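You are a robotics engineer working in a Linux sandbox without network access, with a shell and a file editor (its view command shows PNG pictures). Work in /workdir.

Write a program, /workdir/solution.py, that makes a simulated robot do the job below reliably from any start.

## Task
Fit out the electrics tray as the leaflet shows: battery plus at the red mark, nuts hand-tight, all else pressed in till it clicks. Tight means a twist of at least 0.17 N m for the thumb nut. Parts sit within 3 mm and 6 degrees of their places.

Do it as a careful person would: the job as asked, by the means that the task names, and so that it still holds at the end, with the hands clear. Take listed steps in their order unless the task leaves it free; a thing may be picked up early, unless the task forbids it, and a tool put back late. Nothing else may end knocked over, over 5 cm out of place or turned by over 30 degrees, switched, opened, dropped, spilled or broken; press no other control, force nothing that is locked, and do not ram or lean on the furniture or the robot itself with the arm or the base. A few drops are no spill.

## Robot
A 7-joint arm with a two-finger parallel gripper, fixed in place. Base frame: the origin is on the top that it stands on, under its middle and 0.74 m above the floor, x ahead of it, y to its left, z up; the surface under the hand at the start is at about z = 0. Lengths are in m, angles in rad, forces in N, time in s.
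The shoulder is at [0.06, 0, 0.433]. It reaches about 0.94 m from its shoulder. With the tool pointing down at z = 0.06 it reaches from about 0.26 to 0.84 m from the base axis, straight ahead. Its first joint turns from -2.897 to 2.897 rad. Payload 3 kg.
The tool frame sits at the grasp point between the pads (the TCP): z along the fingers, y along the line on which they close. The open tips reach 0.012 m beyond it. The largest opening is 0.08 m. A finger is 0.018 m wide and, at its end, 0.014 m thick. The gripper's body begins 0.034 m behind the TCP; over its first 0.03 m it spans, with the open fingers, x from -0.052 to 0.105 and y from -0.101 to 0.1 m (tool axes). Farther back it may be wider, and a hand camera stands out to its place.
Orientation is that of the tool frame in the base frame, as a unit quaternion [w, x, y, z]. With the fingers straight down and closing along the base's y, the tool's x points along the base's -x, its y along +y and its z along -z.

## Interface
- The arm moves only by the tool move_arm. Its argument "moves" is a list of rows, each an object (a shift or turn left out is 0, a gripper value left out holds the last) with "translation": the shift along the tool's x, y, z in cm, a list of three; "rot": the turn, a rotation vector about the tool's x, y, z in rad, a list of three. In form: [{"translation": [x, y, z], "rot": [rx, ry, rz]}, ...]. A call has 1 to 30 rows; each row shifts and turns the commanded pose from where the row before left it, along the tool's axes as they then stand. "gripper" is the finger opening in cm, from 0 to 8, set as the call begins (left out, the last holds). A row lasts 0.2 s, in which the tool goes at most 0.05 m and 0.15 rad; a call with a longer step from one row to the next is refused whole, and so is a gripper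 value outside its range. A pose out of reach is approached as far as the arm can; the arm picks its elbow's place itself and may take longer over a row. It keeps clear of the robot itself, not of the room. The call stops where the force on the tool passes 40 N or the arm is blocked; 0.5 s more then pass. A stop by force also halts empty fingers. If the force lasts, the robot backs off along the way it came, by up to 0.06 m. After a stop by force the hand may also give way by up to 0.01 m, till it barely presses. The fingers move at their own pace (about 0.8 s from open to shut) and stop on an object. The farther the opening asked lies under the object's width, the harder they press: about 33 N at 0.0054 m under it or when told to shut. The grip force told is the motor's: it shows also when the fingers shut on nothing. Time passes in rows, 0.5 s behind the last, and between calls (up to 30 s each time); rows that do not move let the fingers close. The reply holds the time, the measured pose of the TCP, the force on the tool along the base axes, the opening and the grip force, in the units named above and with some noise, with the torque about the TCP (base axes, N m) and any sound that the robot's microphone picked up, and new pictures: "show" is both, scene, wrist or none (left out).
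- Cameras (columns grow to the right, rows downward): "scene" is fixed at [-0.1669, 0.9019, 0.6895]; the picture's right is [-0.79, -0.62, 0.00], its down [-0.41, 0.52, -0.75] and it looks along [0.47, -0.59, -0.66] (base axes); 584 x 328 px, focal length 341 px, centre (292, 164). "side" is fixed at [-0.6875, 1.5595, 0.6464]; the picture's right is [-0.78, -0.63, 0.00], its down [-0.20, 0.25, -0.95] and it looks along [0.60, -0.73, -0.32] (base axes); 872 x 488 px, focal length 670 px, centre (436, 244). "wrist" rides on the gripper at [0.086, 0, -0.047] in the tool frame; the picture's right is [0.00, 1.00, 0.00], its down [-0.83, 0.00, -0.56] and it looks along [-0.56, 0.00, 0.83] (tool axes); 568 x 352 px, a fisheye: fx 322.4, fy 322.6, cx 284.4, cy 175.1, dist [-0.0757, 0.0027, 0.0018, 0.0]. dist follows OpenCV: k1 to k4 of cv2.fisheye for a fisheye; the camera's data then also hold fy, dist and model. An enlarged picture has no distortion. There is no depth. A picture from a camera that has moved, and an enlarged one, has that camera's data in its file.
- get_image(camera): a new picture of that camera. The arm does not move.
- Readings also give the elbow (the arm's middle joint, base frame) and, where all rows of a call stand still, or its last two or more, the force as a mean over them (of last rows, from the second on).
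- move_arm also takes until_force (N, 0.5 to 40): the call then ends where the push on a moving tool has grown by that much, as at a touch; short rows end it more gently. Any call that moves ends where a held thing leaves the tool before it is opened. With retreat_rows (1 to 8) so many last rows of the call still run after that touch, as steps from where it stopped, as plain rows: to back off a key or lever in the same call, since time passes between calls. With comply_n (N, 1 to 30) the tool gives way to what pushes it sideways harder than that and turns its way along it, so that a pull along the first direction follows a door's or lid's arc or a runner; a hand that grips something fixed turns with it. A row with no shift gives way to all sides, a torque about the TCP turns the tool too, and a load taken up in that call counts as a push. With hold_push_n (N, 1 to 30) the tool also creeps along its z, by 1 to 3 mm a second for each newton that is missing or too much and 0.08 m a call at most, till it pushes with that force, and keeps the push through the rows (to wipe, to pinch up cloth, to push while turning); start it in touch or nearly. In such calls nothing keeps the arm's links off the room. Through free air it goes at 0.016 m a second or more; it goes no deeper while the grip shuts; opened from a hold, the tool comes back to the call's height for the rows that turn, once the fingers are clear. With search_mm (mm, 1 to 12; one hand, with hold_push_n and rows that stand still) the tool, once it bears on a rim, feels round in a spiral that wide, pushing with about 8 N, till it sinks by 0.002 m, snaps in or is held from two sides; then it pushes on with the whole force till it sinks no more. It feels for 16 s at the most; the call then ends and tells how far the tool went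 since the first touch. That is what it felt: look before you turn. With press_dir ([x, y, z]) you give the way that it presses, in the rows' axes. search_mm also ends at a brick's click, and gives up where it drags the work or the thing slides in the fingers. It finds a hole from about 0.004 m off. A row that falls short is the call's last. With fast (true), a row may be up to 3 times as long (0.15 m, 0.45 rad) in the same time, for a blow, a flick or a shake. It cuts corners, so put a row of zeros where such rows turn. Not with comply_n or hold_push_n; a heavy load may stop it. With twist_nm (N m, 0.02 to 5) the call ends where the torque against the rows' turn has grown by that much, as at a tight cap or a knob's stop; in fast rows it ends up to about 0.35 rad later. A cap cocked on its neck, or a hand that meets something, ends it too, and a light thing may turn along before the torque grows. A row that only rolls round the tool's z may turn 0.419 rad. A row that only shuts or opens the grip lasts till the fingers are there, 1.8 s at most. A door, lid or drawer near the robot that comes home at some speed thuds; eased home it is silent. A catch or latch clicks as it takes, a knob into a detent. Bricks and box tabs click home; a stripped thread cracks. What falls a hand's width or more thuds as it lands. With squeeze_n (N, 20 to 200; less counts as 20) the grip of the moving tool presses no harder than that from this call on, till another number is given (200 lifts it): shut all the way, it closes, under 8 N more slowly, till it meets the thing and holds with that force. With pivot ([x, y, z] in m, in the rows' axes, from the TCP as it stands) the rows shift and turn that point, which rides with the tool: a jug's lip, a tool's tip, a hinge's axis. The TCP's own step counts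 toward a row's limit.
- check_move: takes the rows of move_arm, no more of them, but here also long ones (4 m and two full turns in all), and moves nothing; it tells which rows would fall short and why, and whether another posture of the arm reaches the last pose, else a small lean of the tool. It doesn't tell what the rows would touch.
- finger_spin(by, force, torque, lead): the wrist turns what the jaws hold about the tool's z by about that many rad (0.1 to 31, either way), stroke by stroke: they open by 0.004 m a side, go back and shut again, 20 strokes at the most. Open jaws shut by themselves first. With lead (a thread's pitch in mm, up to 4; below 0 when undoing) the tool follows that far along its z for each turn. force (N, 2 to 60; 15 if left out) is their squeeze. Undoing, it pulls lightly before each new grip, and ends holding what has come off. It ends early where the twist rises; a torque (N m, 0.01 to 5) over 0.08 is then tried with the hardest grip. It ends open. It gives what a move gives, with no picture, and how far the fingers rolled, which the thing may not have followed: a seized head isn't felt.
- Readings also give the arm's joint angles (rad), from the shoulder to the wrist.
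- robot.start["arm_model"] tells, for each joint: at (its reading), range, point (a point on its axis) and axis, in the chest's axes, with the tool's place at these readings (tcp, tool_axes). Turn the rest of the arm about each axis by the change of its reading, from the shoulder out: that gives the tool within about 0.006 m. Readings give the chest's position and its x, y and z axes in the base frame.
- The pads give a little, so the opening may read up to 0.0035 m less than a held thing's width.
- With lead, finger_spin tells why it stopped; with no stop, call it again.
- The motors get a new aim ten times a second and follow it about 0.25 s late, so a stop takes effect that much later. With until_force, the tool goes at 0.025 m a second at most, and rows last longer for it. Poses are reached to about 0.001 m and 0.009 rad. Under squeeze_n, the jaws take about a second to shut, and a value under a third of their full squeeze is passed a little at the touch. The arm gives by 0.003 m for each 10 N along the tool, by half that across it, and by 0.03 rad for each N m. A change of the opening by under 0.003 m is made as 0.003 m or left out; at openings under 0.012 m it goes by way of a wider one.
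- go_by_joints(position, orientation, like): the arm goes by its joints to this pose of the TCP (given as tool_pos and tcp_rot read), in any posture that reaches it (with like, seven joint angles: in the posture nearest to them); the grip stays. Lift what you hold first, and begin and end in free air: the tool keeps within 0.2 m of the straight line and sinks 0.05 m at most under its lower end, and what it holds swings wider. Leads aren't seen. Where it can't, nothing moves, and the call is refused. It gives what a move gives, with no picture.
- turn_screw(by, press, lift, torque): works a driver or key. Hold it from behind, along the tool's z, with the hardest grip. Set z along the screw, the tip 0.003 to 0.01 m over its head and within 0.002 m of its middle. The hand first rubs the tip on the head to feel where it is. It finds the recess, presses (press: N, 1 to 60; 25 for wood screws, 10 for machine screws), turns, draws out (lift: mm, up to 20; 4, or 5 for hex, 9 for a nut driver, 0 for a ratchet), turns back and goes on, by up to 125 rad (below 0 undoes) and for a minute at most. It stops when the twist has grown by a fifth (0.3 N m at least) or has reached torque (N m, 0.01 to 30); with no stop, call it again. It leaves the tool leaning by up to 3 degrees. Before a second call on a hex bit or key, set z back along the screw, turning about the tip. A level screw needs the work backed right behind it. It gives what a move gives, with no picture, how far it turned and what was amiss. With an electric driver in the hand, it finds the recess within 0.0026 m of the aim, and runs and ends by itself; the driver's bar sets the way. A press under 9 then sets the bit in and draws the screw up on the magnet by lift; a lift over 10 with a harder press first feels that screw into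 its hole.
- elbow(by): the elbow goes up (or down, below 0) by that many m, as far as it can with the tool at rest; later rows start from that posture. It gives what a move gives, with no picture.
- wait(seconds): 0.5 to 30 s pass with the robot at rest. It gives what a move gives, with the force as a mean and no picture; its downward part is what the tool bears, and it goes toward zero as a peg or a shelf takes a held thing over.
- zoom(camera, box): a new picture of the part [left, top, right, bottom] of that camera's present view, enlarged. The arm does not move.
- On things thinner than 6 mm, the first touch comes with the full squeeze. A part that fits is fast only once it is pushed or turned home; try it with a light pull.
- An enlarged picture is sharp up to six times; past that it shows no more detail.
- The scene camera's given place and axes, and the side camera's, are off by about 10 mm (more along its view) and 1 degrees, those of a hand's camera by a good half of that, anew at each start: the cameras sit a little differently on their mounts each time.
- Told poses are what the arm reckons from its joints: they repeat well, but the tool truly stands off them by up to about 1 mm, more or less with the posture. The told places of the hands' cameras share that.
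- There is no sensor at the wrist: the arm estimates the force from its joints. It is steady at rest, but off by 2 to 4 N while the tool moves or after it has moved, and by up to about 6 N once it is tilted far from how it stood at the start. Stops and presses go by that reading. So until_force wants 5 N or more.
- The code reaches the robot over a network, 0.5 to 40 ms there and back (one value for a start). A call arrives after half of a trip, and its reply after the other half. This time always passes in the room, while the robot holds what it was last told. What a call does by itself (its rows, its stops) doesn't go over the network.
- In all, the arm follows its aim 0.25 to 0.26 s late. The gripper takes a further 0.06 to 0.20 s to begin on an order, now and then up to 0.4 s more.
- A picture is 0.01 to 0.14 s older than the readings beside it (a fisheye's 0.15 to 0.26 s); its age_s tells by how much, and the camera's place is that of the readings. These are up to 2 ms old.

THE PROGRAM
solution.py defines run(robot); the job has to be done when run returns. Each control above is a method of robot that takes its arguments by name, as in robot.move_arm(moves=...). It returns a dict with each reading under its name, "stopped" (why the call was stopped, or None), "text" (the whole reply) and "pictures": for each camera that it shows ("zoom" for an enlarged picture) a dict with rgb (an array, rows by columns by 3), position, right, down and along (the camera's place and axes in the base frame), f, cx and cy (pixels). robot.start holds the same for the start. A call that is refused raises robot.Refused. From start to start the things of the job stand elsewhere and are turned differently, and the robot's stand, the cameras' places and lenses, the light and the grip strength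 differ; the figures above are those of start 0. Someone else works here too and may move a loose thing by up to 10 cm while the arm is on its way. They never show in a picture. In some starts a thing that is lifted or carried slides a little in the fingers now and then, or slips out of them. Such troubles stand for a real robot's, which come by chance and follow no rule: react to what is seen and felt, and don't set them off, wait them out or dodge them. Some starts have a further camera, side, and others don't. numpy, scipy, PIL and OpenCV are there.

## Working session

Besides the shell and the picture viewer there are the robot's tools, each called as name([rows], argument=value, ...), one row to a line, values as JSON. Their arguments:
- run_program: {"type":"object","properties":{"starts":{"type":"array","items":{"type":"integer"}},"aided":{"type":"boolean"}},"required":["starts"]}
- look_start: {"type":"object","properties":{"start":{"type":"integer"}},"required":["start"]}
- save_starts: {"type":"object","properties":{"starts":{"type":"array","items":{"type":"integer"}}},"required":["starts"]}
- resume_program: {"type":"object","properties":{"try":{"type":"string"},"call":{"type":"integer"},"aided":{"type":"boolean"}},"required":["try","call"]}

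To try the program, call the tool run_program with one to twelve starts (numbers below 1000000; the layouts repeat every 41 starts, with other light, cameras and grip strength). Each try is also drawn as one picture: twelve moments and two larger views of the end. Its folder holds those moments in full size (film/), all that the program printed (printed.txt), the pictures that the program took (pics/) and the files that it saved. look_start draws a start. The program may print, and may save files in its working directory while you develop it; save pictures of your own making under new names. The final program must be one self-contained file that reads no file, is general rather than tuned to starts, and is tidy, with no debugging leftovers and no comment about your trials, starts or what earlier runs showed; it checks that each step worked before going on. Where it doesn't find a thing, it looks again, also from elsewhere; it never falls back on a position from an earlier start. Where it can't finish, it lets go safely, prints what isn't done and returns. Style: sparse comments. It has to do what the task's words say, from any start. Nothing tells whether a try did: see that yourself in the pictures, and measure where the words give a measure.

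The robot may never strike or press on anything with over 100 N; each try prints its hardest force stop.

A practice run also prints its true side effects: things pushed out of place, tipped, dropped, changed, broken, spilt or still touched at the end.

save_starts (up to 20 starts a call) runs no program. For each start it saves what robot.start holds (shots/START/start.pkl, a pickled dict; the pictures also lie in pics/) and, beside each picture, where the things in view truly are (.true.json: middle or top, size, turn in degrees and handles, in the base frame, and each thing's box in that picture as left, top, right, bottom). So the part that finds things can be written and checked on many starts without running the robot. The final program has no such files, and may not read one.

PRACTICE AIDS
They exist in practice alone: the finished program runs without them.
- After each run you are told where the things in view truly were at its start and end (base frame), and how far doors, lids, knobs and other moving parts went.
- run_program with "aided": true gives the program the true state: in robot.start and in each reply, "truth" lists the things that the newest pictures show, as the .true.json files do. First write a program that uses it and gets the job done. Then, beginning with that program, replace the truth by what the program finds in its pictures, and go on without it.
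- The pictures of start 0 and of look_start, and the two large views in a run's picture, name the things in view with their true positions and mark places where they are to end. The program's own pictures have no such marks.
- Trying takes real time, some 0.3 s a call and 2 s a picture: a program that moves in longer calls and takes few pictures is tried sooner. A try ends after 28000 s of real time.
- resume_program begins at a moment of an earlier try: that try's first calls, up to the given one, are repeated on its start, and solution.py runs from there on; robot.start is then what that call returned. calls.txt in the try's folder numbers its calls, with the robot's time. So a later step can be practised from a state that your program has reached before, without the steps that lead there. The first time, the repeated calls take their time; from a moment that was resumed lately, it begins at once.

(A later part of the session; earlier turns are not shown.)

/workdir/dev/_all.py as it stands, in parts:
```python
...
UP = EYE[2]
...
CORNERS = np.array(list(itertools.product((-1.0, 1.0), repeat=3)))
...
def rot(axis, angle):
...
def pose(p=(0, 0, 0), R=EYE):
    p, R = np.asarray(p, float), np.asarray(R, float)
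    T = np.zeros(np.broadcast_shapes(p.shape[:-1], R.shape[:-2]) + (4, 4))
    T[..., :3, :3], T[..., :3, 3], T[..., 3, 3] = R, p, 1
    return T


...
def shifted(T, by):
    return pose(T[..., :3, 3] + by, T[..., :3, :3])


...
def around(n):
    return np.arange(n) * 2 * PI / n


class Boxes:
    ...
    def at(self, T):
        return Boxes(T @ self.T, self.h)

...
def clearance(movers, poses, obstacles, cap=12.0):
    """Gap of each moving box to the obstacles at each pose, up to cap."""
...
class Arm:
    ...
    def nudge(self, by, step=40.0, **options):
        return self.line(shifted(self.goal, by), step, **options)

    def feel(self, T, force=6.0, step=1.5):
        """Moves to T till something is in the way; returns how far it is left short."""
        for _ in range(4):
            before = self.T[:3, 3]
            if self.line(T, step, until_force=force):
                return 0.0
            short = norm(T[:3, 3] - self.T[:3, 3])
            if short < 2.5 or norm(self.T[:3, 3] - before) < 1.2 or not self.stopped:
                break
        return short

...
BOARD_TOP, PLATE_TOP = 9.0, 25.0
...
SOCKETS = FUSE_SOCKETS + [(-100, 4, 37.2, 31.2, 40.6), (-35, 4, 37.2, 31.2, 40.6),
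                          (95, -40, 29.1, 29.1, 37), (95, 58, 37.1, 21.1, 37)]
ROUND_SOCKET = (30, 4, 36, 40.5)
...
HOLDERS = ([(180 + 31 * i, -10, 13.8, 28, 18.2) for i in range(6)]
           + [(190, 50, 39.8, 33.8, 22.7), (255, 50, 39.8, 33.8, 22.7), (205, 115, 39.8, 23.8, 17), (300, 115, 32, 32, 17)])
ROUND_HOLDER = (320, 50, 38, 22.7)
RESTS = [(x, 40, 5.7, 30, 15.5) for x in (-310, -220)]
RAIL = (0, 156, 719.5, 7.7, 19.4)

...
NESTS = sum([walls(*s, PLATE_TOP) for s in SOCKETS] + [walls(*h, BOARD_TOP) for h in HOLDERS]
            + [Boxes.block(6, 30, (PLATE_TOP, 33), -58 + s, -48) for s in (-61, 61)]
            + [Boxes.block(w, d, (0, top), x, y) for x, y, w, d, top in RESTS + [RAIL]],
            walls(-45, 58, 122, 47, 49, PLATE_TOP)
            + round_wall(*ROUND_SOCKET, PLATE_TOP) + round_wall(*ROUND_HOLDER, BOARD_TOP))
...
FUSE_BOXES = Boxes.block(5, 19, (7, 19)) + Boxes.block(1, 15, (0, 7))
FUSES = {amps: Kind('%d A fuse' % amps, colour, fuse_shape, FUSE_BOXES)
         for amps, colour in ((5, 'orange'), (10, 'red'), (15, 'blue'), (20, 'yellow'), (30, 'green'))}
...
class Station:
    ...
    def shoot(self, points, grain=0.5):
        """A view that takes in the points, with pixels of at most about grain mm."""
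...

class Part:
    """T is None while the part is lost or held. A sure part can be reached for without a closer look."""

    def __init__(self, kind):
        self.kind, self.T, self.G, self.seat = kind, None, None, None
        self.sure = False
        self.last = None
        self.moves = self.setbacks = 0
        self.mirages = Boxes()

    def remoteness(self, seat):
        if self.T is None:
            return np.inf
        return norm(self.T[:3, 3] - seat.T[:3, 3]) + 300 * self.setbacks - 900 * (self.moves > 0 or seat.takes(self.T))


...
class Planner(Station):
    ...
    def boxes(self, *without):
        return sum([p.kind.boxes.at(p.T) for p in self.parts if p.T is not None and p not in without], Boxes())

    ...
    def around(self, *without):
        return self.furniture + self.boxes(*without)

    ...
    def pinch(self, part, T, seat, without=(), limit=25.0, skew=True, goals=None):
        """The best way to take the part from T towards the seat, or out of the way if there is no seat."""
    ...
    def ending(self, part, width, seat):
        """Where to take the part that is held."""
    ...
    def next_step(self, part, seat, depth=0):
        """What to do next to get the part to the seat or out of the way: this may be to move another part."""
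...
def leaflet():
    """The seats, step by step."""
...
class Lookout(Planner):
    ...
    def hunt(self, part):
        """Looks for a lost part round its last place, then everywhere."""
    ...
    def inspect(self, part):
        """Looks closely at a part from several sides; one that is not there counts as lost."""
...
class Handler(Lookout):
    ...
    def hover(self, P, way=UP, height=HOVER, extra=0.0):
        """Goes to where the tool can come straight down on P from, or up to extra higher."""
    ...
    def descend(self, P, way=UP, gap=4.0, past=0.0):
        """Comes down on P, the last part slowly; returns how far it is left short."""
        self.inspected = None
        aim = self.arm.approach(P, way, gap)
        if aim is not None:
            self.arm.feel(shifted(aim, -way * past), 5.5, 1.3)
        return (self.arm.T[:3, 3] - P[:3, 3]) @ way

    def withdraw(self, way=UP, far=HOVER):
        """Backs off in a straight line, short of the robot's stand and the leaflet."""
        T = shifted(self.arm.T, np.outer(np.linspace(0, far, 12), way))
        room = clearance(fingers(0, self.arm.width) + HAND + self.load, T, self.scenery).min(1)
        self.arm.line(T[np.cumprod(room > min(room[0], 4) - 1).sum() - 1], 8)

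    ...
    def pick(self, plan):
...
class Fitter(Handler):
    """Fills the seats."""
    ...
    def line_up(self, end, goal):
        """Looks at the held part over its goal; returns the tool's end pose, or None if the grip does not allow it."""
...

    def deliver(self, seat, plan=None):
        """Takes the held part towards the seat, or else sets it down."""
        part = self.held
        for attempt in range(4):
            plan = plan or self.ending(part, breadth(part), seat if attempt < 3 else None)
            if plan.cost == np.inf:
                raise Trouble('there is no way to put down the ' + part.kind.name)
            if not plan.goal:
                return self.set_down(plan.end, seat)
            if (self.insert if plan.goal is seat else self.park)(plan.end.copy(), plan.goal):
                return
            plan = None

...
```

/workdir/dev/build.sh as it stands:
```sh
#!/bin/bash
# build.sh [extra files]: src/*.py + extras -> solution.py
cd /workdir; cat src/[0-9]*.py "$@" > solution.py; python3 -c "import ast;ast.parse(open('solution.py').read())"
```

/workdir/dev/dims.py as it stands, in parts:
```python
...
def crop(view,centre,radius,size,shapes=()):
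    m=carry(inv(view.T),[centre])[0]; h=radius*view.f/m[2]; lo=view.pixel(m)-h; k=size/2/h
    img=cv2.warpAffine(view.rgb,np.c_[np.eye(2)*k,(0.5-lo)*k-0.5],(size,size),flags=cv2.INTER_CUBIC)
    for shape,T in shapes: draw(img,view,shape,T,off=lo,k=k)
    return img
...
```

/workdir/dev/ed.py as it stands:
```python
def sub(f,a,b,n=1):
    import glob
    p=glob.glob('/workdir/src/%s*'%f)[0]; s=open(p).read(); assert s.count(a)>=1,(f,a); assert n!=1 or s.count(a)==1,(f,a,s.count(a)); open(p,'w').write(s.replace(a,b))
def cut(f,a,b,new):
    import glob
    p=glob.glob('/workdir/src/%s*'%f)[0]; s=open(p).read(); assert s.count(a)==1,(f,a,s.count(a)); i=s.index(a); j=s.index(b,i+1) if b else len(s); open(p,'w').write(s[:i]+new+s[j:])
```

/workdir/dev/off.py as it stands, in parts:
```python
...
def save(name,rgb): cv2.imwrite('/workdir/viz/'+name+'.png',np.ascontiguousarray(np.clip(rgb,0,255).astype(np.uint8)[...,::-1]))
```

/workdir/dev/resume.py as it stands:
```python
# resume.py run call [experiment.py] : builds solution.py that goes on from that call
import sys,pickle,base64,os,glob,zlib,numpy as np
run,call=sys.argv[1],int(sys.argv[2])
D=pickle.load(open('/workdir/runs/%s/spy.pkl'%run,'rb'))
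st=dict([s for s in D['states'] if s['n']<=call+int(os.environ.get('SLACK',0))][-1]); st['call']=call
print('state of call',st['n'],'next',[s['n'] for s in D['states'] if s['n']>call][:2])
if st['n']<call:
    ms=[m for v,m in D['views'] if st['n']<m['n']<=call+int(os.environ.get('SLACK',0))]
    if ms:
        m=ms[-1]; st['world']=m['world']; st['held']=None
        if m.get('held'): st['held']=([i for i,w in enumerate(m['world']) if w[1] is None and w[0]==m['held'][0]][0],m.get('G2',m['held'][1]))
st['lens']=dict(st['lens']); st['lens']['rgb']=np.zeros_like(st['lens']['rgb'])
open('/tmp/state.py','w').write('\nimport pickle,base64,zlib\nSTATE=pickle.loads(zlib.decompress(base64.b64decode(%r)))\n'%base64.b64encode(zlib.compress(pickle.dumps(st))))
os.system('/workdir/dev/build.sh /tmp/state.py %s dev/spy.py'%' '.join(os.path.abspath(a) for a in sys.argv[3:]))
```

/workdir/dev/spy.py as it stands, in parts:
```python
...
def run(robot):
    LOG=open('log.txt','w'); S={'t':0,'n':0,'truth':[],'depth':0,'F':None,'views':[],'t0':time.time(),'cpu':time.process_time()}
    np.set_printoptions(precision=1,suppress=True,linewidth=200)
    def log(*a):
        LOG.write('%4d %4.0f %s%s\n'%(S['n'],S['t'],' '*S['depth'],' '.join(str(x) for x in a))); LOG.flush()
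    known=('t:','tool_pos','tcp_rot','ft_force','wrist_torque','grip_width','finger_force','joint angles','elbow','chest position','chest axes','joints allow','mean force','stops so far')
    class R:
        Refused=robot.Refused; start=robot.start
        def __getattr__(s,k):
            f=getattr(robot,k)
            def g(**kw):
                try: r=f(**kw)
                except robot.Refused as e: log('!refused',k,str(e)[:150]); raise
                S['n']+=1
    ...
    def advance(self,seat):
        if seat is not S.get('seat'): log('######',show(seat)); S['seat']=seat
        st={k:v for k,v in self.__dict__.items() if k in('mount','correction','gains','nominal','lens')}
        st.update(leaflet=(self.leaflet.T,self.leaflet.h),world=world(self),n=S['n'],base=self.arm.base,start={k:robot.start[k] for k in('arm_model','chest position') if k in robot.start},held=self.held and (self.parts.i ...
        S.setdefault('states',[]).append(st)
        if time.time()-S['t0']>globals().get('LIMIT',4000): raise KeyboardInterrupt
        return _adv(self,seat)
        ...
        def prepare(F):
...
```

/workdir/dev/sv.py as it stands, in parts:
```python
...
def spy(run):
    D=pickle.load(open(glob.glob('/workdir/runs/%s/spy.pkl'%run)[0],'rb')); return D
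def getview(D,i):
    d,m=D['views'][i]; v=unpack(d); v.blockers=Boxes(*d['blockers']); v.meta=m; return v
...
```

```bash
cd /workdir/dev; cat > e.py <<'E'
from ed import *
sub('40',"RAIL = (0,","""POCKETS = ([(*holder[:4], BOARD_TOP) for holder in HOLDERS[6:]] + [(*socket[:4], PLATE_TOP) for socket in SOCKETS[6:]]
           + [(*ROUND_HOLDER[:3], 0, BOARD_TOP), (*ROUND_SOCKET[:3], 0, PLATE_TOP)])
RAIL = (0,""")
sub('62',"class Part:",'''class Lever(Seat):
    """Where the blades of a fuse get behind another that lies in a pocket. The wall is that far ahead of them."""

    def __init__(self, kind, T, trapped, wall):
        super().__init__(kind, 0, 0, 0, T[2, 3] + 15)
        self.T, self.trapped, self.wall = T, trapped, wall

    def poses(self, G):
        ends, cost = super().poses(G)
        return ends, np.where(abs(G[:, None, 0, 1]) > 0.9, cost, np.inf)

    def arc(self):
        """The way of the blades' tips as they tip the fuse up against the wall."""
        angles = np.linspace(0, 1.2, 7)
        ahead, up = self.wall - 17 * np.cos(angles), 17 * np.sin(angles)
        return np.outer(ahead, self.T[:3, 0]) + np.outer(up, UP)


def levers(part):
    """The places behind a fuse in a pocket, best first: the tips' pose, and how far the wall is from there."""
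    middle, found = part.kind.middle(part.T), []
    for x, y, w, d, floor in POCKETS if part.kind in FUSES.values() and abs(part.T[2, 0]) > 0.9 else ():
        centre, half = np.array([x, y, floor + 0.9]), np.array([w, d or w, 18]) / 2 - 3
        if (abs(middle - centre) < half).all():
            for R in rot(2, around(4) if d else np.arctan2(part.T[1, 1], part.T[0, 1]) + around(2)):
                wall, side = half @ abs(R[:, :2]) if d else (np.sqrt(half[0] ** 2 - 90), 10.5)
                aside = np.clip((middle - centre) @ R[:, 1], 10.5 - side, side - 10.5)
                back = np.arange(2, 17, 0.25)
                T = pose(centre + aside * R[:, 1] - np.outer(back, R[:, 0]), R)
                gaps = clearance(FUSE_BOXES, T, NESTS + part.kind.boxes.at(part.T)).min(1).clip(None, 1.8)
                i = gaps.argmax()
                found.append((-gaps[i] - 4 * abs(R[:, 0] @ part.T[:3, 1]), T[i], back[i] + wall))
    return [item[1:] for item in sorted(found, key=lambda item: item[0])]


class Part:''')
sub('80',"    def deliver(self, seat, plan=None):",'''    def pry(self, end, lever):
        """Stands a fuse up in its pocket with the blades of the one that is held."""
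        arm, trapped = self.arm, lever.trapped
        P = self.line_up(end, lever)
        if P is None:
            return False
        if self.descend(P, gap=5) < 1.5:
            start = arm.goal
            for offset in lever.arc():
                arm.line(shifted(start, offset), 1.5, until_force=20)
            arm.nudge(-2 * lever.T[:3, 0], 1)
        self.withdraw()
        trapped.sure, trapped.moves = False, trapped.moves + 1
        return True

    def deliver(self, seat, plan=None):''')
E
python3 e.py; cat > /tmp/exp_pry0.py <<'E'
LIMIT=1500
def HOOK(S,log):
    def work(F):
        F.prepare()
        trapped=[p for p in F.parts if p.T is not None and levers(p)][0]
        F.inspect(trapped)
        L=levers(trapped); log([(T[:3,3],T[:2,0],w) for T,w in L])
        helpers=[p for p in F.parts if p.kind in FUSES.values() and p is not trapped and p.T is not None]
        plans=[(F.pinch(p,p.T,lv),lv) for p in helpers for lv in [Lever(p.kind,L[0][0],trapped,L[0][1])]]
        log([(pl.cost,lv.kind.name,pl.goal is lv) for pl,lv in plans])
        plan,lever=min(plans,key=lambda x:x[0].cost)
        if not plan.part.sure: F.inspect(plan.part)
        plan=F.next_step(plan.part,lever)
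        F.pick(plan)
        F.advance_mark=True
        st={k:v for k,v in F.__dict__.items() if k in('mount','correction','gains','nominal','lens')}
        st.update(leaflet=(F.leaflet.T,F.leaflet.h),world=[(p.kind.name,p.T,bool(p.seat),p.sure) for p in F.parts],n=S['n'],base=F.arm.base,start={k:F.robot.start[k] for k in('arm_model','chest position')},held=F.held and (F.parts.index(F.held),F.held.G),seats=[None]*18,q=F.arm.q)
        S['states']=[st]; log('STATE',S['n'])
        _line=F.arm.line
        def line(T,*a,**k):
            r=_line(T,*a,**k)
            if k.get('until_force')==20:
                log('arc',F.arm.T[:3,3],'aim',T[:3,3]); F.shoot(F.arm.T[:3,3]-20*UP+CORNERS*25,0.15)
            return r
        F.arm.line=line
        F.pry(plan.end.copy(),lever)
        F.inspect(trapped)
        raise KeyboardInterrupt
    Fitter.work=work
E
cd ..; dev/build.sh /tmp/exp_pry0.py dev/spy.py
```

```text
(no output)
```

run_program(starts=[8,16,39], aided=true)

```text
start 8: the program ran to its end; ended at 164 s after 119 calls; force stops 0; side effects: el fuse is still touched; picture: runs/042_start8/film.png
truly, at the start (base frame, m): scooter battery middle [0.395, 0.545, 0.056], turned -90.0 degrees; hold-down bar middle [0.306, 0.613, 0.015], turned -116.0 degrees; five amp fuse middle [0.31, -0.064, 0.012], turned -165.0 degrees; ten amp fuse middle [0.275, 0.1, 0.018], turned -90.0 degrees; fifteen amp fuse middle [0.333, -0.037, 0.012], turned 71.0 degrees; ten amp fuse middle [0.275, 0.038, 0.018], turned -90.0 degrees; twenty amp fuse middle [0.394, -0.124, 0.003], turned 16.0 degrees; thirty amp fuse middle [0.31, -0.013, 0.012], turned -99.0 degrees; thumb nut middle [0.226, 0.628, 0.017], turned 86.0 degrees; thumb nut middle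 [0.306, 0.472, 0.017], turned 48.0 degrees; terminal cap middle [0.028, 0.601, 0.008], turned -173.0 degrees; terminal cap middle [0.215, 0.446, 0.017], turned 89.0 degrees; square relay middle [0.4, 0.09, 0.028], turned 90.0 degrees; square relay middle [0.335, 0.025, 0.028], turned -90.0 degrees; ignition unit middle [0.48, 0.231, 0.012], turned 80.0 degrees; finned regulator middle [0.4, 0.014, 0.028], turned -13.0 degrees
truly, at the end (base frame, m): scooter battery middle [0.395, 0.545, 0.056], turned -90.0 degrees; hold-down bar middle [0.306, 0.613, 0.015], turned -116.0 degrees; five amp fuse middle [0.309, -0.064, 0.012], turned -165.0 degrees; ten amp fuse middle [0.342, -0.04, 0.088], turned 96.0 degrees; fifteen amp fuse middle [0.337, -0.04, 0.012], turned 105.0 degrees; ten amp fuse middle [0.275, 0.038, 0.018], turned -90.0 degrees; twenty amp fuse middle [0.394, -0.124, 0.003], turned 16.0 degrees; thirty amp fuse middle [0.31, -0.013, 0.012], turned -99.0 degrees; thumb nut middle [0.226, 0.628, 0.017], turned 86.0 degrees; thumb nut middle [0.306, 0.472, 0.017], turned 48.0 degrees; terminal cap middle [0.028, 0.601, 0.008], turned -173.0 degrees; terminal cap middle [0.215, 0.446, 0.017], turned 89.0 degrees; square relay middle [0.4, 0.09, 0.028], turned 90.0 degrees; square relay middle [0.335, 0.025, 0.028], turned -90.0 degrees; ignition unit middle [0.48, 0.231, 0.012], turned 80.0 degrees; finned regulator middle [0.4, 0.014, 0.028], turned -13.0 degrees
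robot 164 s, real 231 s, cpu 50 s, calls 118

start 16: the program ran to its end; ended at 163 s after 117 calls; force stops 0; side effects: el fuse is still touched; picture: runs/042_start16/film.png
truly, at the start (base frame, m): scooter battery middle [0.395, 0.445, 0.056], turned -90.0 degrees; hold-down bar middle [0.325, 0.445, 0.022], turned -90.0 degrees; five amp fuse middle [0.275, -0.093, 0.018], turned -90.0 degrees; ten amp fuse middle [0.297, -0.051, 0.012], turned 136.0 degrees; fifteen amp fuse middle [0.327, -0.108, 0.012], turned 40.0 degrees; ten amp fuse middle [0.28, -0.211, 0.003], turned -76.0 degrees; twenty amp fuse middle [0.275, -0.031, 0.018], turned -90.0 degrees; thirty amp fuse middle [0.337, -0.078, 0.012], turned -103.0 degrees; thumb nut middle [0.239, 0.488, 0.017], turned 90.0 degrees; thumb nut middle [0.27, 0.405, 0.017], turned -90.0 degrees; terminal cap middle [0.202, 0.521, 0.017], turned 11.0 degrees; terminal cap middle [0.393, 0.555, 0.008], turned -2.0 degrees; square relay middle [0.441, -0.026, 0.03], turned -180.0 degrees; square relay middle [0.402, -0.186, 0.019], turned -43.0 degrees; ignition unit middle [0.483, 0.023, 0.012], turned -18.0 degrees; finned regulator middle [0.4, -0.12, 0.028], turned -90.0 degrees
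truly, at the end (base frame, m): scooter battery middle [0.395, 0.445, 0.056], turned -90.0 degrees; hold-down bar middle [0.325, 0.445, 0.022], turned -90.0 degrees; five amp fuse middle [0.348, -0.069, 0.088], turned 121.0 degrees; ten amp fuse middle [0.298, -0.051, 0.012], turned 136.0 degrees; fifteen amp fuse middle [0.327, -0.108, 0.012], turned 40.0 degrees; ten amp fuse middle [0.28, -0.211, 0.003], turned -76.0 degrees; twenty amp fuse middle [0.275, -0.031, 0.018], turned -90.0 degrees; thirty amp fuse middle [0.344, -0.079, 0.019], turned 0.0 degrees; thumb nut middle [0.239, 0.488, 0.017], turned 90.0 degrees; thumb nut middle [0.27, 0.405, 0.017], turned -90.0 degrees; terminal cap middle [0.202, 0.521, 0.017], turned 11.0 degrees; terminal cap middle [0.393, 0.555, 0.008], turned -2.0 degrees; square relay middle [0.441, -0.026, 0.03], turned -180.0 degrees; square relay middle [0.402, -0.186, 0.019], turned -43.0 degrees; ignition unit middle [0.483, 0.023, 0.012], turned -18.0 degrees; finned regulator middle [0.4, -0.12, 0.028], turned -90.0 degrees
robot 163 s, real 207 s, cpu 39 s, calls 114

start 39: the program ran to its end; ended at 158 s after 118 calls; force stops 0; side effects: el fuse is still touched; picture: runs/042_start39/film.png
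truly, at the start (base frame, m): scooter battery middle [0.395, 0.545, 0.056], turned -90.0 degrees; hold-down bar middle [0.325, 0.545, 0.022], turned -90.0 degrees; five amp fuse middle [0.303, -0.082, 0.012], turned -90.0 degrees; ten amp fuse middle [0.214, 0.112, 0.012], turned -123.0 degrees; fifteen amp fuse middle [0.338, -0.041, 0.012], turned 8.0 degrees; ten amp fuse middle [0.296, 0.021, 0.012], turned 135.0 degrees; twenty amp fuse middle [0.38, 0.043, 0.012], turned 109.0 degrees; thirty amp fuse middle [0.275, -0.024, 0.018], turned -90.0 degrees; thumb nut middle [0.267, 0.578, 0.017], turned 55.0 degrees; thumb nut middle [0.253, 0.517, 0.017], turned 0.0 degrees; terminal cap middle [0.181, 0.604, 0.017], turned 156.0 degrees; terminal cap middle [0.464, 0.509, 0.008], turned -108.0 degrees; square relay middle [0.335, 0.09, 0.028], turned -90.0 degrees; square relay middle [0.335, 0.025, 0.028], turned -90.0 degrees; ignition unit middle [0.422, 0.098, 0.036], turned -60.0 degrees; finned regulator middle [0.4, -0.02, 0.028], turned -90.0 degrees
truly, at the end (base frame, m): scooter battery middle [0.395, 0.545, 0.056], turned -90.0 degrees; hold-down bar middle [0.325, 0.545, 0.022], turned -90.0 degrees; five amp fuse middle [0.303, -0.082, 0.012], turned -90.0 degrees; ten amp fuse middle [0.214, 0.111, 0.012], turned -123.0 degrees; fifteen amp fuse middle [0.336, -0.037, 0.012], turned 28.0 degrees; ten amp fuse middle [0.296, 0.021, 0.012], turned 135.0 degrees; twenty amp fuse middle [0.38, 0.043, 0.012], turned 109.0 degrees; thirty amp fuse middle [0.326, -0.035, 0.088], turned 35.0 degrees; thumb nut middle [0.267, 0.578, 0.017], turned 55.0 degrees; thumb nut middle [0.253, 0.517, 0.017], turned 0.0 degrees; terminal cap middle [0.181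, 0.604, 0.017], turned 156.0 degrees; terminal cap middle [0.464, 0.509, 0.008], turned -108.0 degrees; square relay middle [0.335, 0.09, 0.028], turned -90.0 degrees; square relay middle [0.335, 0.025, 0.028], turned -90.0 degrees; ignition unit middle [0.422, 0.097, 0.036], turned -60.0 degrees; finned regulator middle [0.4, -0.02, 0.028], turned -90.0 degrees
robot 158 s, real 220 s, cpu 54 s, calls 116
```

```bash
cd /workdir; for s in 8 39 16; do awk '/STATE/{f=1} f' runs/042_start$s/log.txt | cut -c1-170; grep -B12 STATE runs/042_start$s/log.txt | grep -E 'array|next' | cut -c1-250; done; cd dev; python3 - <<'E'
from sv import *
for s in (8,39):
    D=spy('042_start%d'%s); print([(i,m['n']) for i,(v,m) in enumerate(D['views'])][-13:])
E
```

```text
  74  125 STATE 74
  75  127 !refused go_by_joints it found no way there; nothing moved
  79  132 view 15 (568, 568) drift [0.7 0.3 0.8] tool [323.7  57.8  64.6]/y-24,t0
  79  132 in_hand 0.81 shift [ 0.1 -0.9  0.1] turn [ 0.3 -0.1 -0.2] w3.9 ERR[ 0.5 -0.  -0. ] tilt 0/0
  82  136 descend [323.7  58.5  37.1]/y-24,t0 = 0.47 
  83  138 arc [322.6  56.4  37.8] aim [321.9  54.5  37.1]
  87  140 arc [322.6  56.2  40.7] aim [321.8  54.2  40.4]
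  91  142 arc [322.3  55.5  44.1] aim [321.4  53.3  43.7]
  95  144 arc [321.8  54.4  47.2] aim [320.7  51.8  46.7]
  99  146 arc [320.5  52.5  50.5] aim [319.8  49.8  49.3]
 103  149 arc [319.2  49.   53.1] aim [318.7  47.4  51.4]
 107  151 arc [317.4  45.6  54.6] aim [317.4  44.6  52.9]
 112  154 inspect <15 A fuse [317.6  47.9  11.6]>
 115  158  view 23 (568, 568) drift [0.2 0.6 0.7] tool [329.1  41.9 105.6]/y-25,t-5
 118  164  view 24 (568, 568) drift [0.3 1.1 0.1] tool [320.7  57.3 105.5]/y-264,t-5
 118  164  locate <15 A fuse [317.6  47.9  11.6]> _ = Find([320.5  52.6  11.4] z[0.87, -0.49, 0.0] 0.78 R) ERR[ 0.5  0.6 -0.6] tilt 89/90 
  64  105 [(array([323.5,  57.7,   9.9]), array([-0.4, -0.9]), np.float64(21.384098726725128)), (array([315.1,  39.3,   9.9]), array([0.4, 0.9]), np.float64(24.634098726725128))]
  64  105 next_step <10 A fuse [180.1 -10.   17.8]> [10 A fuse 323] = Plan(2.1 10 A fuse P=[180.1 -10.   35.1]/y-89,t0 Lever323^0 w5 ) 
  76  119 STATE 76
  80  125 view 15 (568, 568) drift [-0.4  0.1  0.3] tool [311.   49.8  63.8]/y-265,t0
  80  125 in_hand 0.71 shift [-0.1 -1.  -0.2] turn [-0.   0.3 -0.3] w4.0 ERR[ 0.  -0.4  0.1] tilt 0/1
  85  130 descend [309.8  49.3  37.1]/y-265,t0 = -0.17 
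  86  132 arc [312.8  49.6  36.9] aim [314.8  49.6  37.1]
  89  134 arc [313.8  49.1  39.8] aim [315.2  49.6  40.5]
  92  136 arc [314.   49.2  43.9] aim [316.2  49.7  43.7]
  95  138 arc [315.9  49.6  47.7] aim [317.8  49.9  46.7]
  98  140 arc [318.3  49.7  50.7] aim [320.   50.   49.3]
 101  142 arc [321.2  49.9  53. ] aim [322.6  50.2  51.4]
 104  145 arc [325.3  50.2  54.3] aim [325.6  50.5  53. ]
 108  148 inspect <15 A fuse [321.5  52.8  11.4]>
 108  148  !refused go_by_joints it found no way there; nothing moved
 109  150  !refused go_by_joints it found no way there; nothing moved
 113  154  view 23 (568, 568) drift [-0.6 -0.2  0.5] tool [319.6  58.2 105.8]/y-265,t-5
 116  158  view 24 (568, 568) drift [-0.2 -0.1  0.1] tool [315.3  43.  105.1]/y-145,t-5
 116  158  locate <15 A fuse [321.5  52.8  11.4]> _ = Find([317.4  51.1  11.3] z[0.12, -0.99, 0.0] 0.81 R) ERR[ 0.4  0.1 -0.7] tilt 89/90 
  65   98 [(array([310.8,  49.3,   9.9]), array([1. , 0.1]), np.float64(22.134098726725128)), (array([331.2,  50.9,   9.9]), array([-1. , -0.1]), np.float64(24.134098726725128))]
  65   98 next_step <30 A fuse [304.1 -10.   18.1]> [30 A fuse 310] = Plan(2.2 30 A fuse P=[304.1 -10.   35.4]/y89,t0 Lever310^0 w5 ) 
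  76  124 STATE 76
  77  126 !refused go_by_joints it found no way there; nothing moved
  81  131 view 15 (568, 568) drift [-0.4  0.4  0.6] tool [254.7  39.9  63.5]/y0,t0
  81  131 in_hand 0.77 shift [0.2 0.9 0.3] turn [-0.   0.3  0.1] w3.8 ERR[-0.7 -0.2 -0. ] tilt 0/1
  84  136 descend [255.3  38.9  36.9]/y0,t0 = 0.07 
  85  137 arc [255.3  43.2  36.5] aim [255.3  46.   36.9]
  88  139 arc [255.5  43.7  39.3] aim [255.3  46.4  40.3]
  91  141 arc [255.5  44.4  43.5] aim [255.3  47.4  43.5]
  94  144 arc [255.2  44.8  46.3] aim [255.3  49.   46.5]
  97  146 arc [255.1  47.9  50.2] aim [255.3  51.2  49.1]
 100  148 arc [255.3  53.   53.7] aim [255.3  53.9  51.2]
 103  150 arc [255.3  56.7  54.5] aim [255.3  56.9  52.8]
 107  153 inspect <30 A fuse [258.4  51.3  11.3]>
 110  157  view 23 (568, 568) drift [-0.4  0.1  0.7] tool [263.2  50.4 105.4]/y0,t-5
 110  157  !refused go_by_joints it found no way there; nothing moved
 110  157  !refused go_by_joints it found no way there; nothing moved
 114  163  view 24 (568, 568) drift [-0.2 -0.5  0.4] tool [251.6  59.  105.2]/y-239,t-5
 114  163  locate <30 A fuse [258.4  51.3  11.3]> _ = Find([259.3  58.3  18.5] z[-1.0, 0.0, -0.02] 0.80 free) ERR[ 0.3 -0.7 -0.5] tilt 90/90 
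  63  105 [(array([254.9,  39.8,   9.9]), array([0., 1.]), np.float64(24.15)), (array([254.9,  62. ,   9.9]), array([-0., -1.]), np.float64(25.900000000000002)), (array([245.5,  51.8,   9.9]), array([1., 0.]), np.float64(26.4)), (array([269.2,  51.8,
  63  105 next_step <5 A fuse [272.8 -10.1  18.9]> [5 A fuse 254] = Plan(2.2 5 A fuse P=[272.8 -10.1  36.2]/y-90,t0 Lever254^0 w5 ) 
[(12, 61), (13, 64), (14, 68), (15, 79), (16, 86), (17, 90), (18, 94), (19, 98), (20, 102), (21, 106), (22, 110), (23, 115), (24, 118)]
[(12, 62), (13, 65), (14, 69), (15, 80), (16, 88), (17, 91), (18, 94), (19, 97), (20, 100), (21, 103), (22, 106), (23, 113), (24, 116)]
```

```bash
cd /workdir/dev; export OMP_NUM_THREADS=1; cat > t63.py <<'E'
from sv import *
ims=[]
for run,c in (('042_start8',(320,50,18)),('042_start39',(320,50,18)),('042_start16',(255,50,18))):
    D=spy(run); ims.append(np.hstack([crop(getview(D,i),np.array(c,float),28,250) for i in (15,16,18,19,20,21,22)]))
save('a',np.vstack(ims))
E
python3 t63.py
```

```text
(no output)
```

View /workdir/viz/a.png

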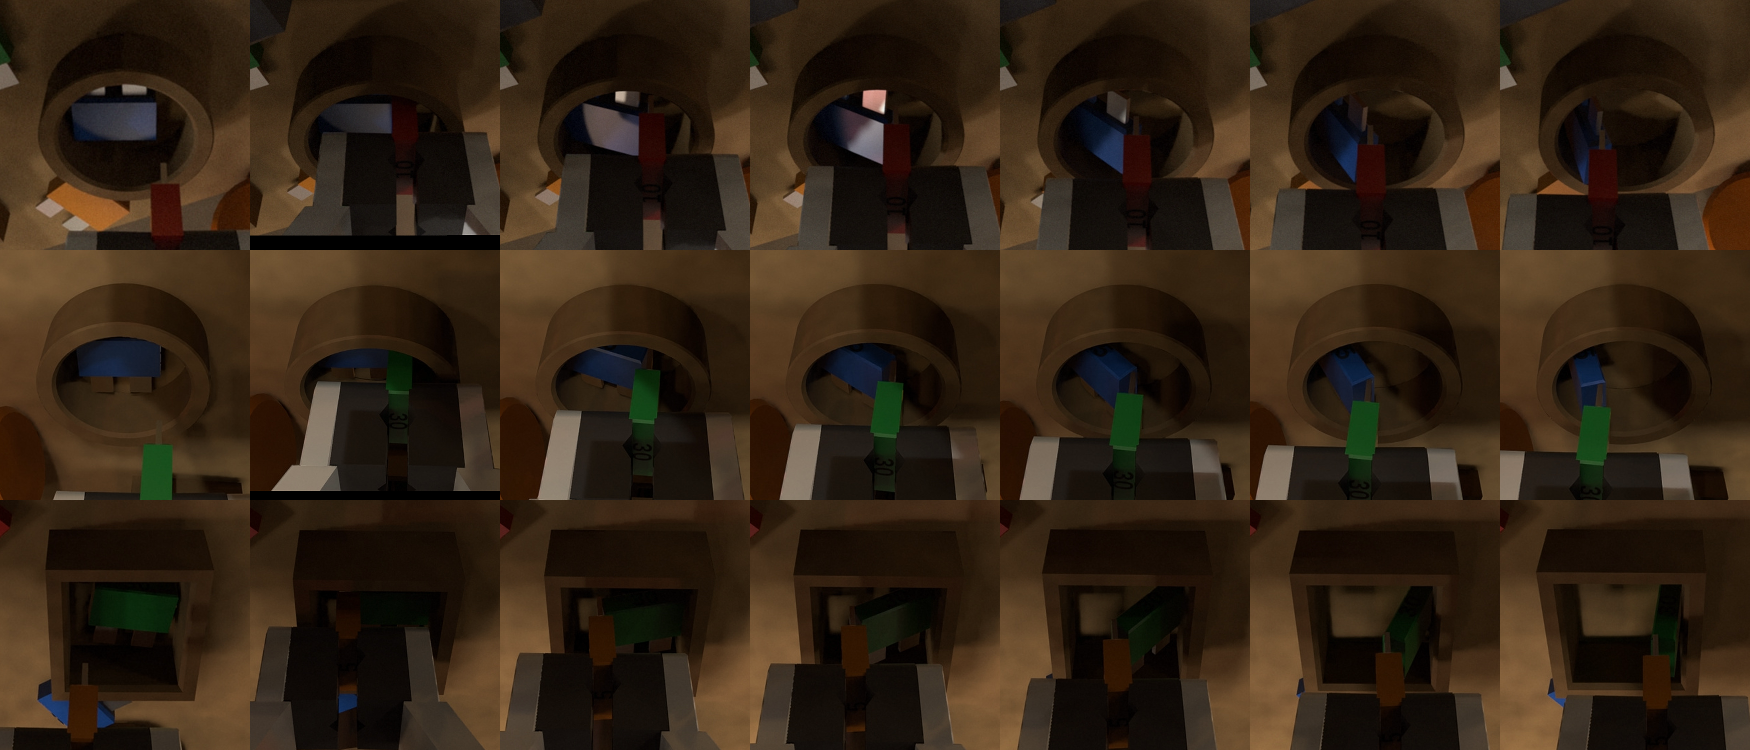

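```bash
cd /workdir; cat > /tmp/exp_pry1.py <<'E'
def EXPERIMENT(F,log,S):
    arm=F.arm; helper=F.held
    trapped=[p for p in F.parts if p.T is not None and levers(p)][0]
    def arcA(r,a): 
        an=np.linspace(0,a,8); return r*np.cos(an),r*np.sin(an)
    def arcB(r,a,d):
        an=np.linspace(0,a,5); return np.r_[r*np.cos(an),np.linspace(r*np.cos(a),d,4)[1:]],np.r_[r*np.sin(an),[r*np.sin(a)]*3]
    for name,(dist,up) in [('A17.5 1.5',arcA(17.5,1.5)),('B17.5 .9 2.5',arcB(17.5,.9,2.5)),('A17.5 1.6',arcA(17.5,1.6)),('B18 .75 2',arcB(18,.75,2)),('A17.5 1.5',arcA(17.5,1.5)),('B17.5 .9 2.5',arcB(17.5,.9,2.5))]:
        L=levers(trapped)
        if not L: log('no lever',trapped.T); break
        lever=Lever(helper.kind,L[0][0],trapped,L[0][1]); plan=F.ending(helper,5,lever)
        if plan.goal is not lever: log('no plan'); break
        P=F.line_up(plan.end.copy(),lever); short=F.descend(P,gap=5); start=arm.goal; d=lever.T[:3,0]; out=[]
        if short<1.5:
            for a,u in zip(dist,up):
                T=shifted(start,d*(lever.wall-a)+UP*u); ok=arm.line(T,1.5,until_force=20); e=arm.T[:3,3]-T[:3,3]; out.append((e@d,e[2]))
        F.shoot(arm.T[:3,3]-20*UP+CORNERS*25,0.15)
        F.withdraw(); F.inspect(trapped)
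        up_=abs(trapped.T[2,0])<0.5
        log('RESULT',name,up_,'short %.1f'%short,np.array(out).T.round(1).tolist(),'mid',trapped.kind.middle(trapped.T),trapped.T[:3,0].round(2).tolist())
        if up_:
            m=trapped.kind.middle(trapped.T); Q=shifted(P,(m-lever.T[:3,3])*(1,1,0)+d*5+UP*15)
            F.hover(Q,height=20); arm.line(Q,5); arm.nudge(-d*10,2); F.withdraw(); trapped.T=shifted(trapped.T,-d*7); F.inspect(trapped)
            if trapped.T is None: F.hunt(trapped)
E
python3 dev/resume.py 042_start8 74 /tmp/exp_pry1.py
```

```text
state of call 74 next []
```

resume_program(try="042_start8", call=74, aided=true)

```text
start 8: the program ran to its end; ended at 259 s after 90 calls; force stops 0; side effects: none; picture: runs/043_start8/film.png
truly, at the start (base frame, m): scooter battery middle [0.395, 0.545, 0.056], turned -90.0 degrees; hold-down bar middle [0.306, 0.613, 0.015], turned -116.0 degrees; five amp fuse middle [0.31, -0.064, 0.012], turned -165.0 degrees; ten amp fuse middle [0.275, 0.1, 0.018], turned -90.0 degrees; fifteen amp fuse middle [0.333, -0.037, 0.012], turned 71.0 degrees; ten amp fuse middle [0.275, 0.038, 0.018], turned -90.0 degrees; twenty amp fuse middle [0.394, -0.124, 0.003], turned 16.0 degrees; thirty amp fuse middle [0.31, -0.013, 0.012], turned -99.0 degrees; thumb nut middle [0.226, 0.628, 0.017], turned 86.0 degrees; thumb nut middle [0.306, 0.472, 0.017], turned 48.0 degrees; terminal cap middle [0.028, 0.601, 0.008], turned -173.0 degrees; terminal cap middle [0.215, 0.446, 0.017], turned 89.0 degrees; square relay middle [0.4, 0.09, 0.028], turned 90.0 degrees; square relay middle [0.335, 0.025, 0.028], turned -90.0 degrees; ignition unit middle [0.48, 0.231, 0.012], turned 80.0 degrees;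 finned regulator middle [0.4, 0.014, 0.028], turned -13.0 degrees
truly, at the end (base frame, m): scooter battery middle [0.395, 0.545, 0.056], turned -90.0 degrees; hold-down bar middle [0.306, 0.613, 0.015], turned -116.0 degrees; five amp fuse middle [0.31, -0.064, 0.012], turned -165.0 degrees; ten amp fuse middle [0.333, -0.038, 0.017], turned -103.0 degrees; fifteen amp fuse middle [0.332, -0.039, 0.012], turned 69.0 degrees; ten amp fuse middle [0.275, 0.038, 0.018], turned -90.0 degrees; twenty amp fuse middle [0.394, -0.124, 0.003], turned 16.0 degrees; thirty amp fuse middle [0.31, -0.013, 0.012], turned -99.0 degrees; thumb nut middle [0.226, 0.628, 0.017], turned 86.0 degrees; thumb nut middle [0.306, 0.472, 0.017], turned 48.0 degrees; terminal cap middle [0.028, 0.601, 0.008], turned -173.0 degrees; terminal cap middle [0.215, 0.446, 0.017], turned 89.0 degrees; square relay middle [0.4, 0.09, 0.028], turned 90.0 degrees; square relay middle [0.335, 0.025, 0.028], turned -90.0 degrees; ignition unit middle [0.48, 0.231, 0.012], turned 80.0 degrees; finned regulator middle [0.4, 0.014, 0.028], turned -13.0 degrees
robot 259 s, real 127 s, cpu 8 s, calls 161
```

```bash
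cd /workdir; grep -E 'RESULT|no |Error|Trouble|locate|in_hand' runs/043_start8/log.txt | cut -c1-260
```

```text
  75  128 !refused go_by_joints it found no way there; nothing moved
  79  133 in_hand 0.82 shift [ 0.1 -1.2  0.1] turn [ 0.4 -0.2 -0.3] w3.9 ERR[ 1.1 -0.3 -0.1] tilt 0/0
 100  159  locate <15 A fuse [317.6  47.9  11.6]> _ = Find([314.5  41.6  18.5] z[0.85, -0.52, 0.0] 0.77 R) ERR[ 0.5 -0.4 -0.5] tilt 89/90 
 100  159 RESULT A17.5 1.5 True short 0.1 [[-1.5, -1.7, -2.3, -2.4, -2.1, -1.7, -0.6, -1.0], [0.4, -0.4, 0.3, 1.0, 1.2, 1.4, 1.0, 0.6]] mid [317.5  39.8  18.5] [0.52, 0.85, -0.0]
 104  167  !refused go_by_joints it found no way there; nothing moved
 108  175  !refused go_by_joints it found no way there; nothing moved
 112  183  locate <15 A fuse [317.4  48.   18.5]> _ = Find([320.9  52.9  11.2] z[0.87, -0.49, 0.0] 0.83 R) ERR[ 0.9 -0.1 -0.8] tilt 89/90 
 117  194 in_hand 0.40 shift [0. 0. 0.] turn [0. 0. 0.] w3.9 ERR[0.2 3.1 2.3] tilt 0/1
 132  215  locate <15 A fuse [320.9  52.9  11.2]> _ = Find([320.6  52.6  11.2] z[0.86, -0.5, -0.0] 0.79 R) ERR[ 0.6 -0.4 -0.8] tilt 90/90 
 132  215 RESULT B17.5 .9 2.5 False short 8.2 [] mid [323.6  50.8  11.2] [0.0, -0.0, 1.0]
 136  224 in_hand 0.75 shift [0.4 0.2 0.6] turn [-0.2 -0.2  0.1] w3.9 ERR[ 0.2 -0.2  1.8] tilt 0/1
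 158  255  locate <15 A fuse [320.6  52.6  11.2]> _ = Find([318.1  47.5  16.1] z[0.5, 0.87, -0.0] 0.64 R) ERR[-0.9  0.5  4.1] tilt 90/90 
 161  259  locate <15 A fuse [320.6  52.6  11.2]> _ = Find([318.   47.5  16.3] z[0.49, 0.87, -0.0] 0.62 R) ERR[-1.   0.5  4.3] tilt 90/90 
 161  259 RESULT A17.5 1.6 False short 0.4 [[-1.4, -1.0, -0.9, -0.6, 0.7, 0.1, -0.6, -0.2], [0.4, 0.2, -0.1, -0.0, -0.1, -0.2, 0.2, -0.1]] mid [319.7  50.6  16.3] [0.0, -0.0, -1.0]
 161  259 no lever [[  0.   -0.9   0.5 313.3]
```

```bash
cd /workdir; ls; ls src dev runs | head -120; wc -l src/*; cat dev/build.sh
```

```text
dev
pics
runs
shots
solution.py
src
start0
viz
dev:
BP.pkl
_all.py
ba.py
ba3.pkl
build.sh
cal_0.pkl
cal_1.pkl
cal_10.pkl
cal_11.pkl
cal_12.pkl
cal_13.pkl
cal_14.pkl
cal_15.pkl
cal_16.pkl
cal_17.pkl
cal_18.pkl
cal_19.pkl
cal_2.pkl
cal_20.pkl
cal_21.pkl
cal_22.pkl
cal_23.pkl
cal_24.pkl
cal_25.pkl
cal_26.pkl
cal_27.pkl
cal_28.pkl
cal_29.pkl
cal_3.pkl
cal_30.pkl
cal_31.pkl
cal_32.pkl
cal_33.pkl
cal_34.pkl
cal_35.pkl
cal_36.pkl
cal_37.pkl
cal_38.pkl
cal_39.pkl
cal_4.pkl
cal_40.pkl
cal_5.pkl
cal_6.pkl
cal_7.pkl
cal_8.pkl
cal_9.pkl
col.pkl
collect.py
d1.txt
d2.txt
det.py
det_0.pkl
det_1.pkl
det_10.pkl
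det_11.pkl
det_12.pkl
det_13.pkl
det_14.pkl
det_15.pkl
det_16.pkl
det_17.pkl
det_18.pkl
det_19.pkl
det_2.pkl
det_20.pkl
det_21.pkl
det_22.pkl
det_23.pkl
det_24.pkl
det_25.pkl
det_26.pkl
det_27.pkl
det_28.pkl
det_29.pkl
det_3.pkl
det_30.pkl
det_31.pkl
det_32.pkl
det_33.pkl
det_34.pkl
det_35.pkl
det_36.pkl
det_37.pkl
det_38.pkl
det_39.pkl
det_4.pkl
det_40.pkl
det_5.pkl
det_6.pkl
det_7.pkl
det_8.pkl
det_9.pkl
dims.py
e.py
ed.py
exp0.py
exp_body.py
exp_jobs.py
handgrid.py
kin0.py
leaf.pkl
lg.sh
lib0.py
meas.py
mk.sh
mock.py
off.py
picks.py
pics3.pkl
resume.py
rot.py
s1.txt
s2.txt
seg.py
sheet.py
show.py
sim.py
spy.py
src_v1
   178 src/10_geometry.py
   221 src/20_arm.py
   376 src/30_seeing.py
   147 src/40_bench.py
   133 src/45_parts.py
   185 src/47_search.py
   303 src/50_station.py
   138 src/60_planning.py
   357 src/62_planner.py
   195 src/70_lookout.py
   485 src/80_fitter.py
    11 src/90_run.py
  2729 total
#!/bin/bash
# build.sh [extra files]: src/*.py + extras -> solution.py
cd /workdir; cat src/[0-9]*.py "$@" > solution.py; python3 -c "import ast;ast.parse(open('solution.py').read())"
```

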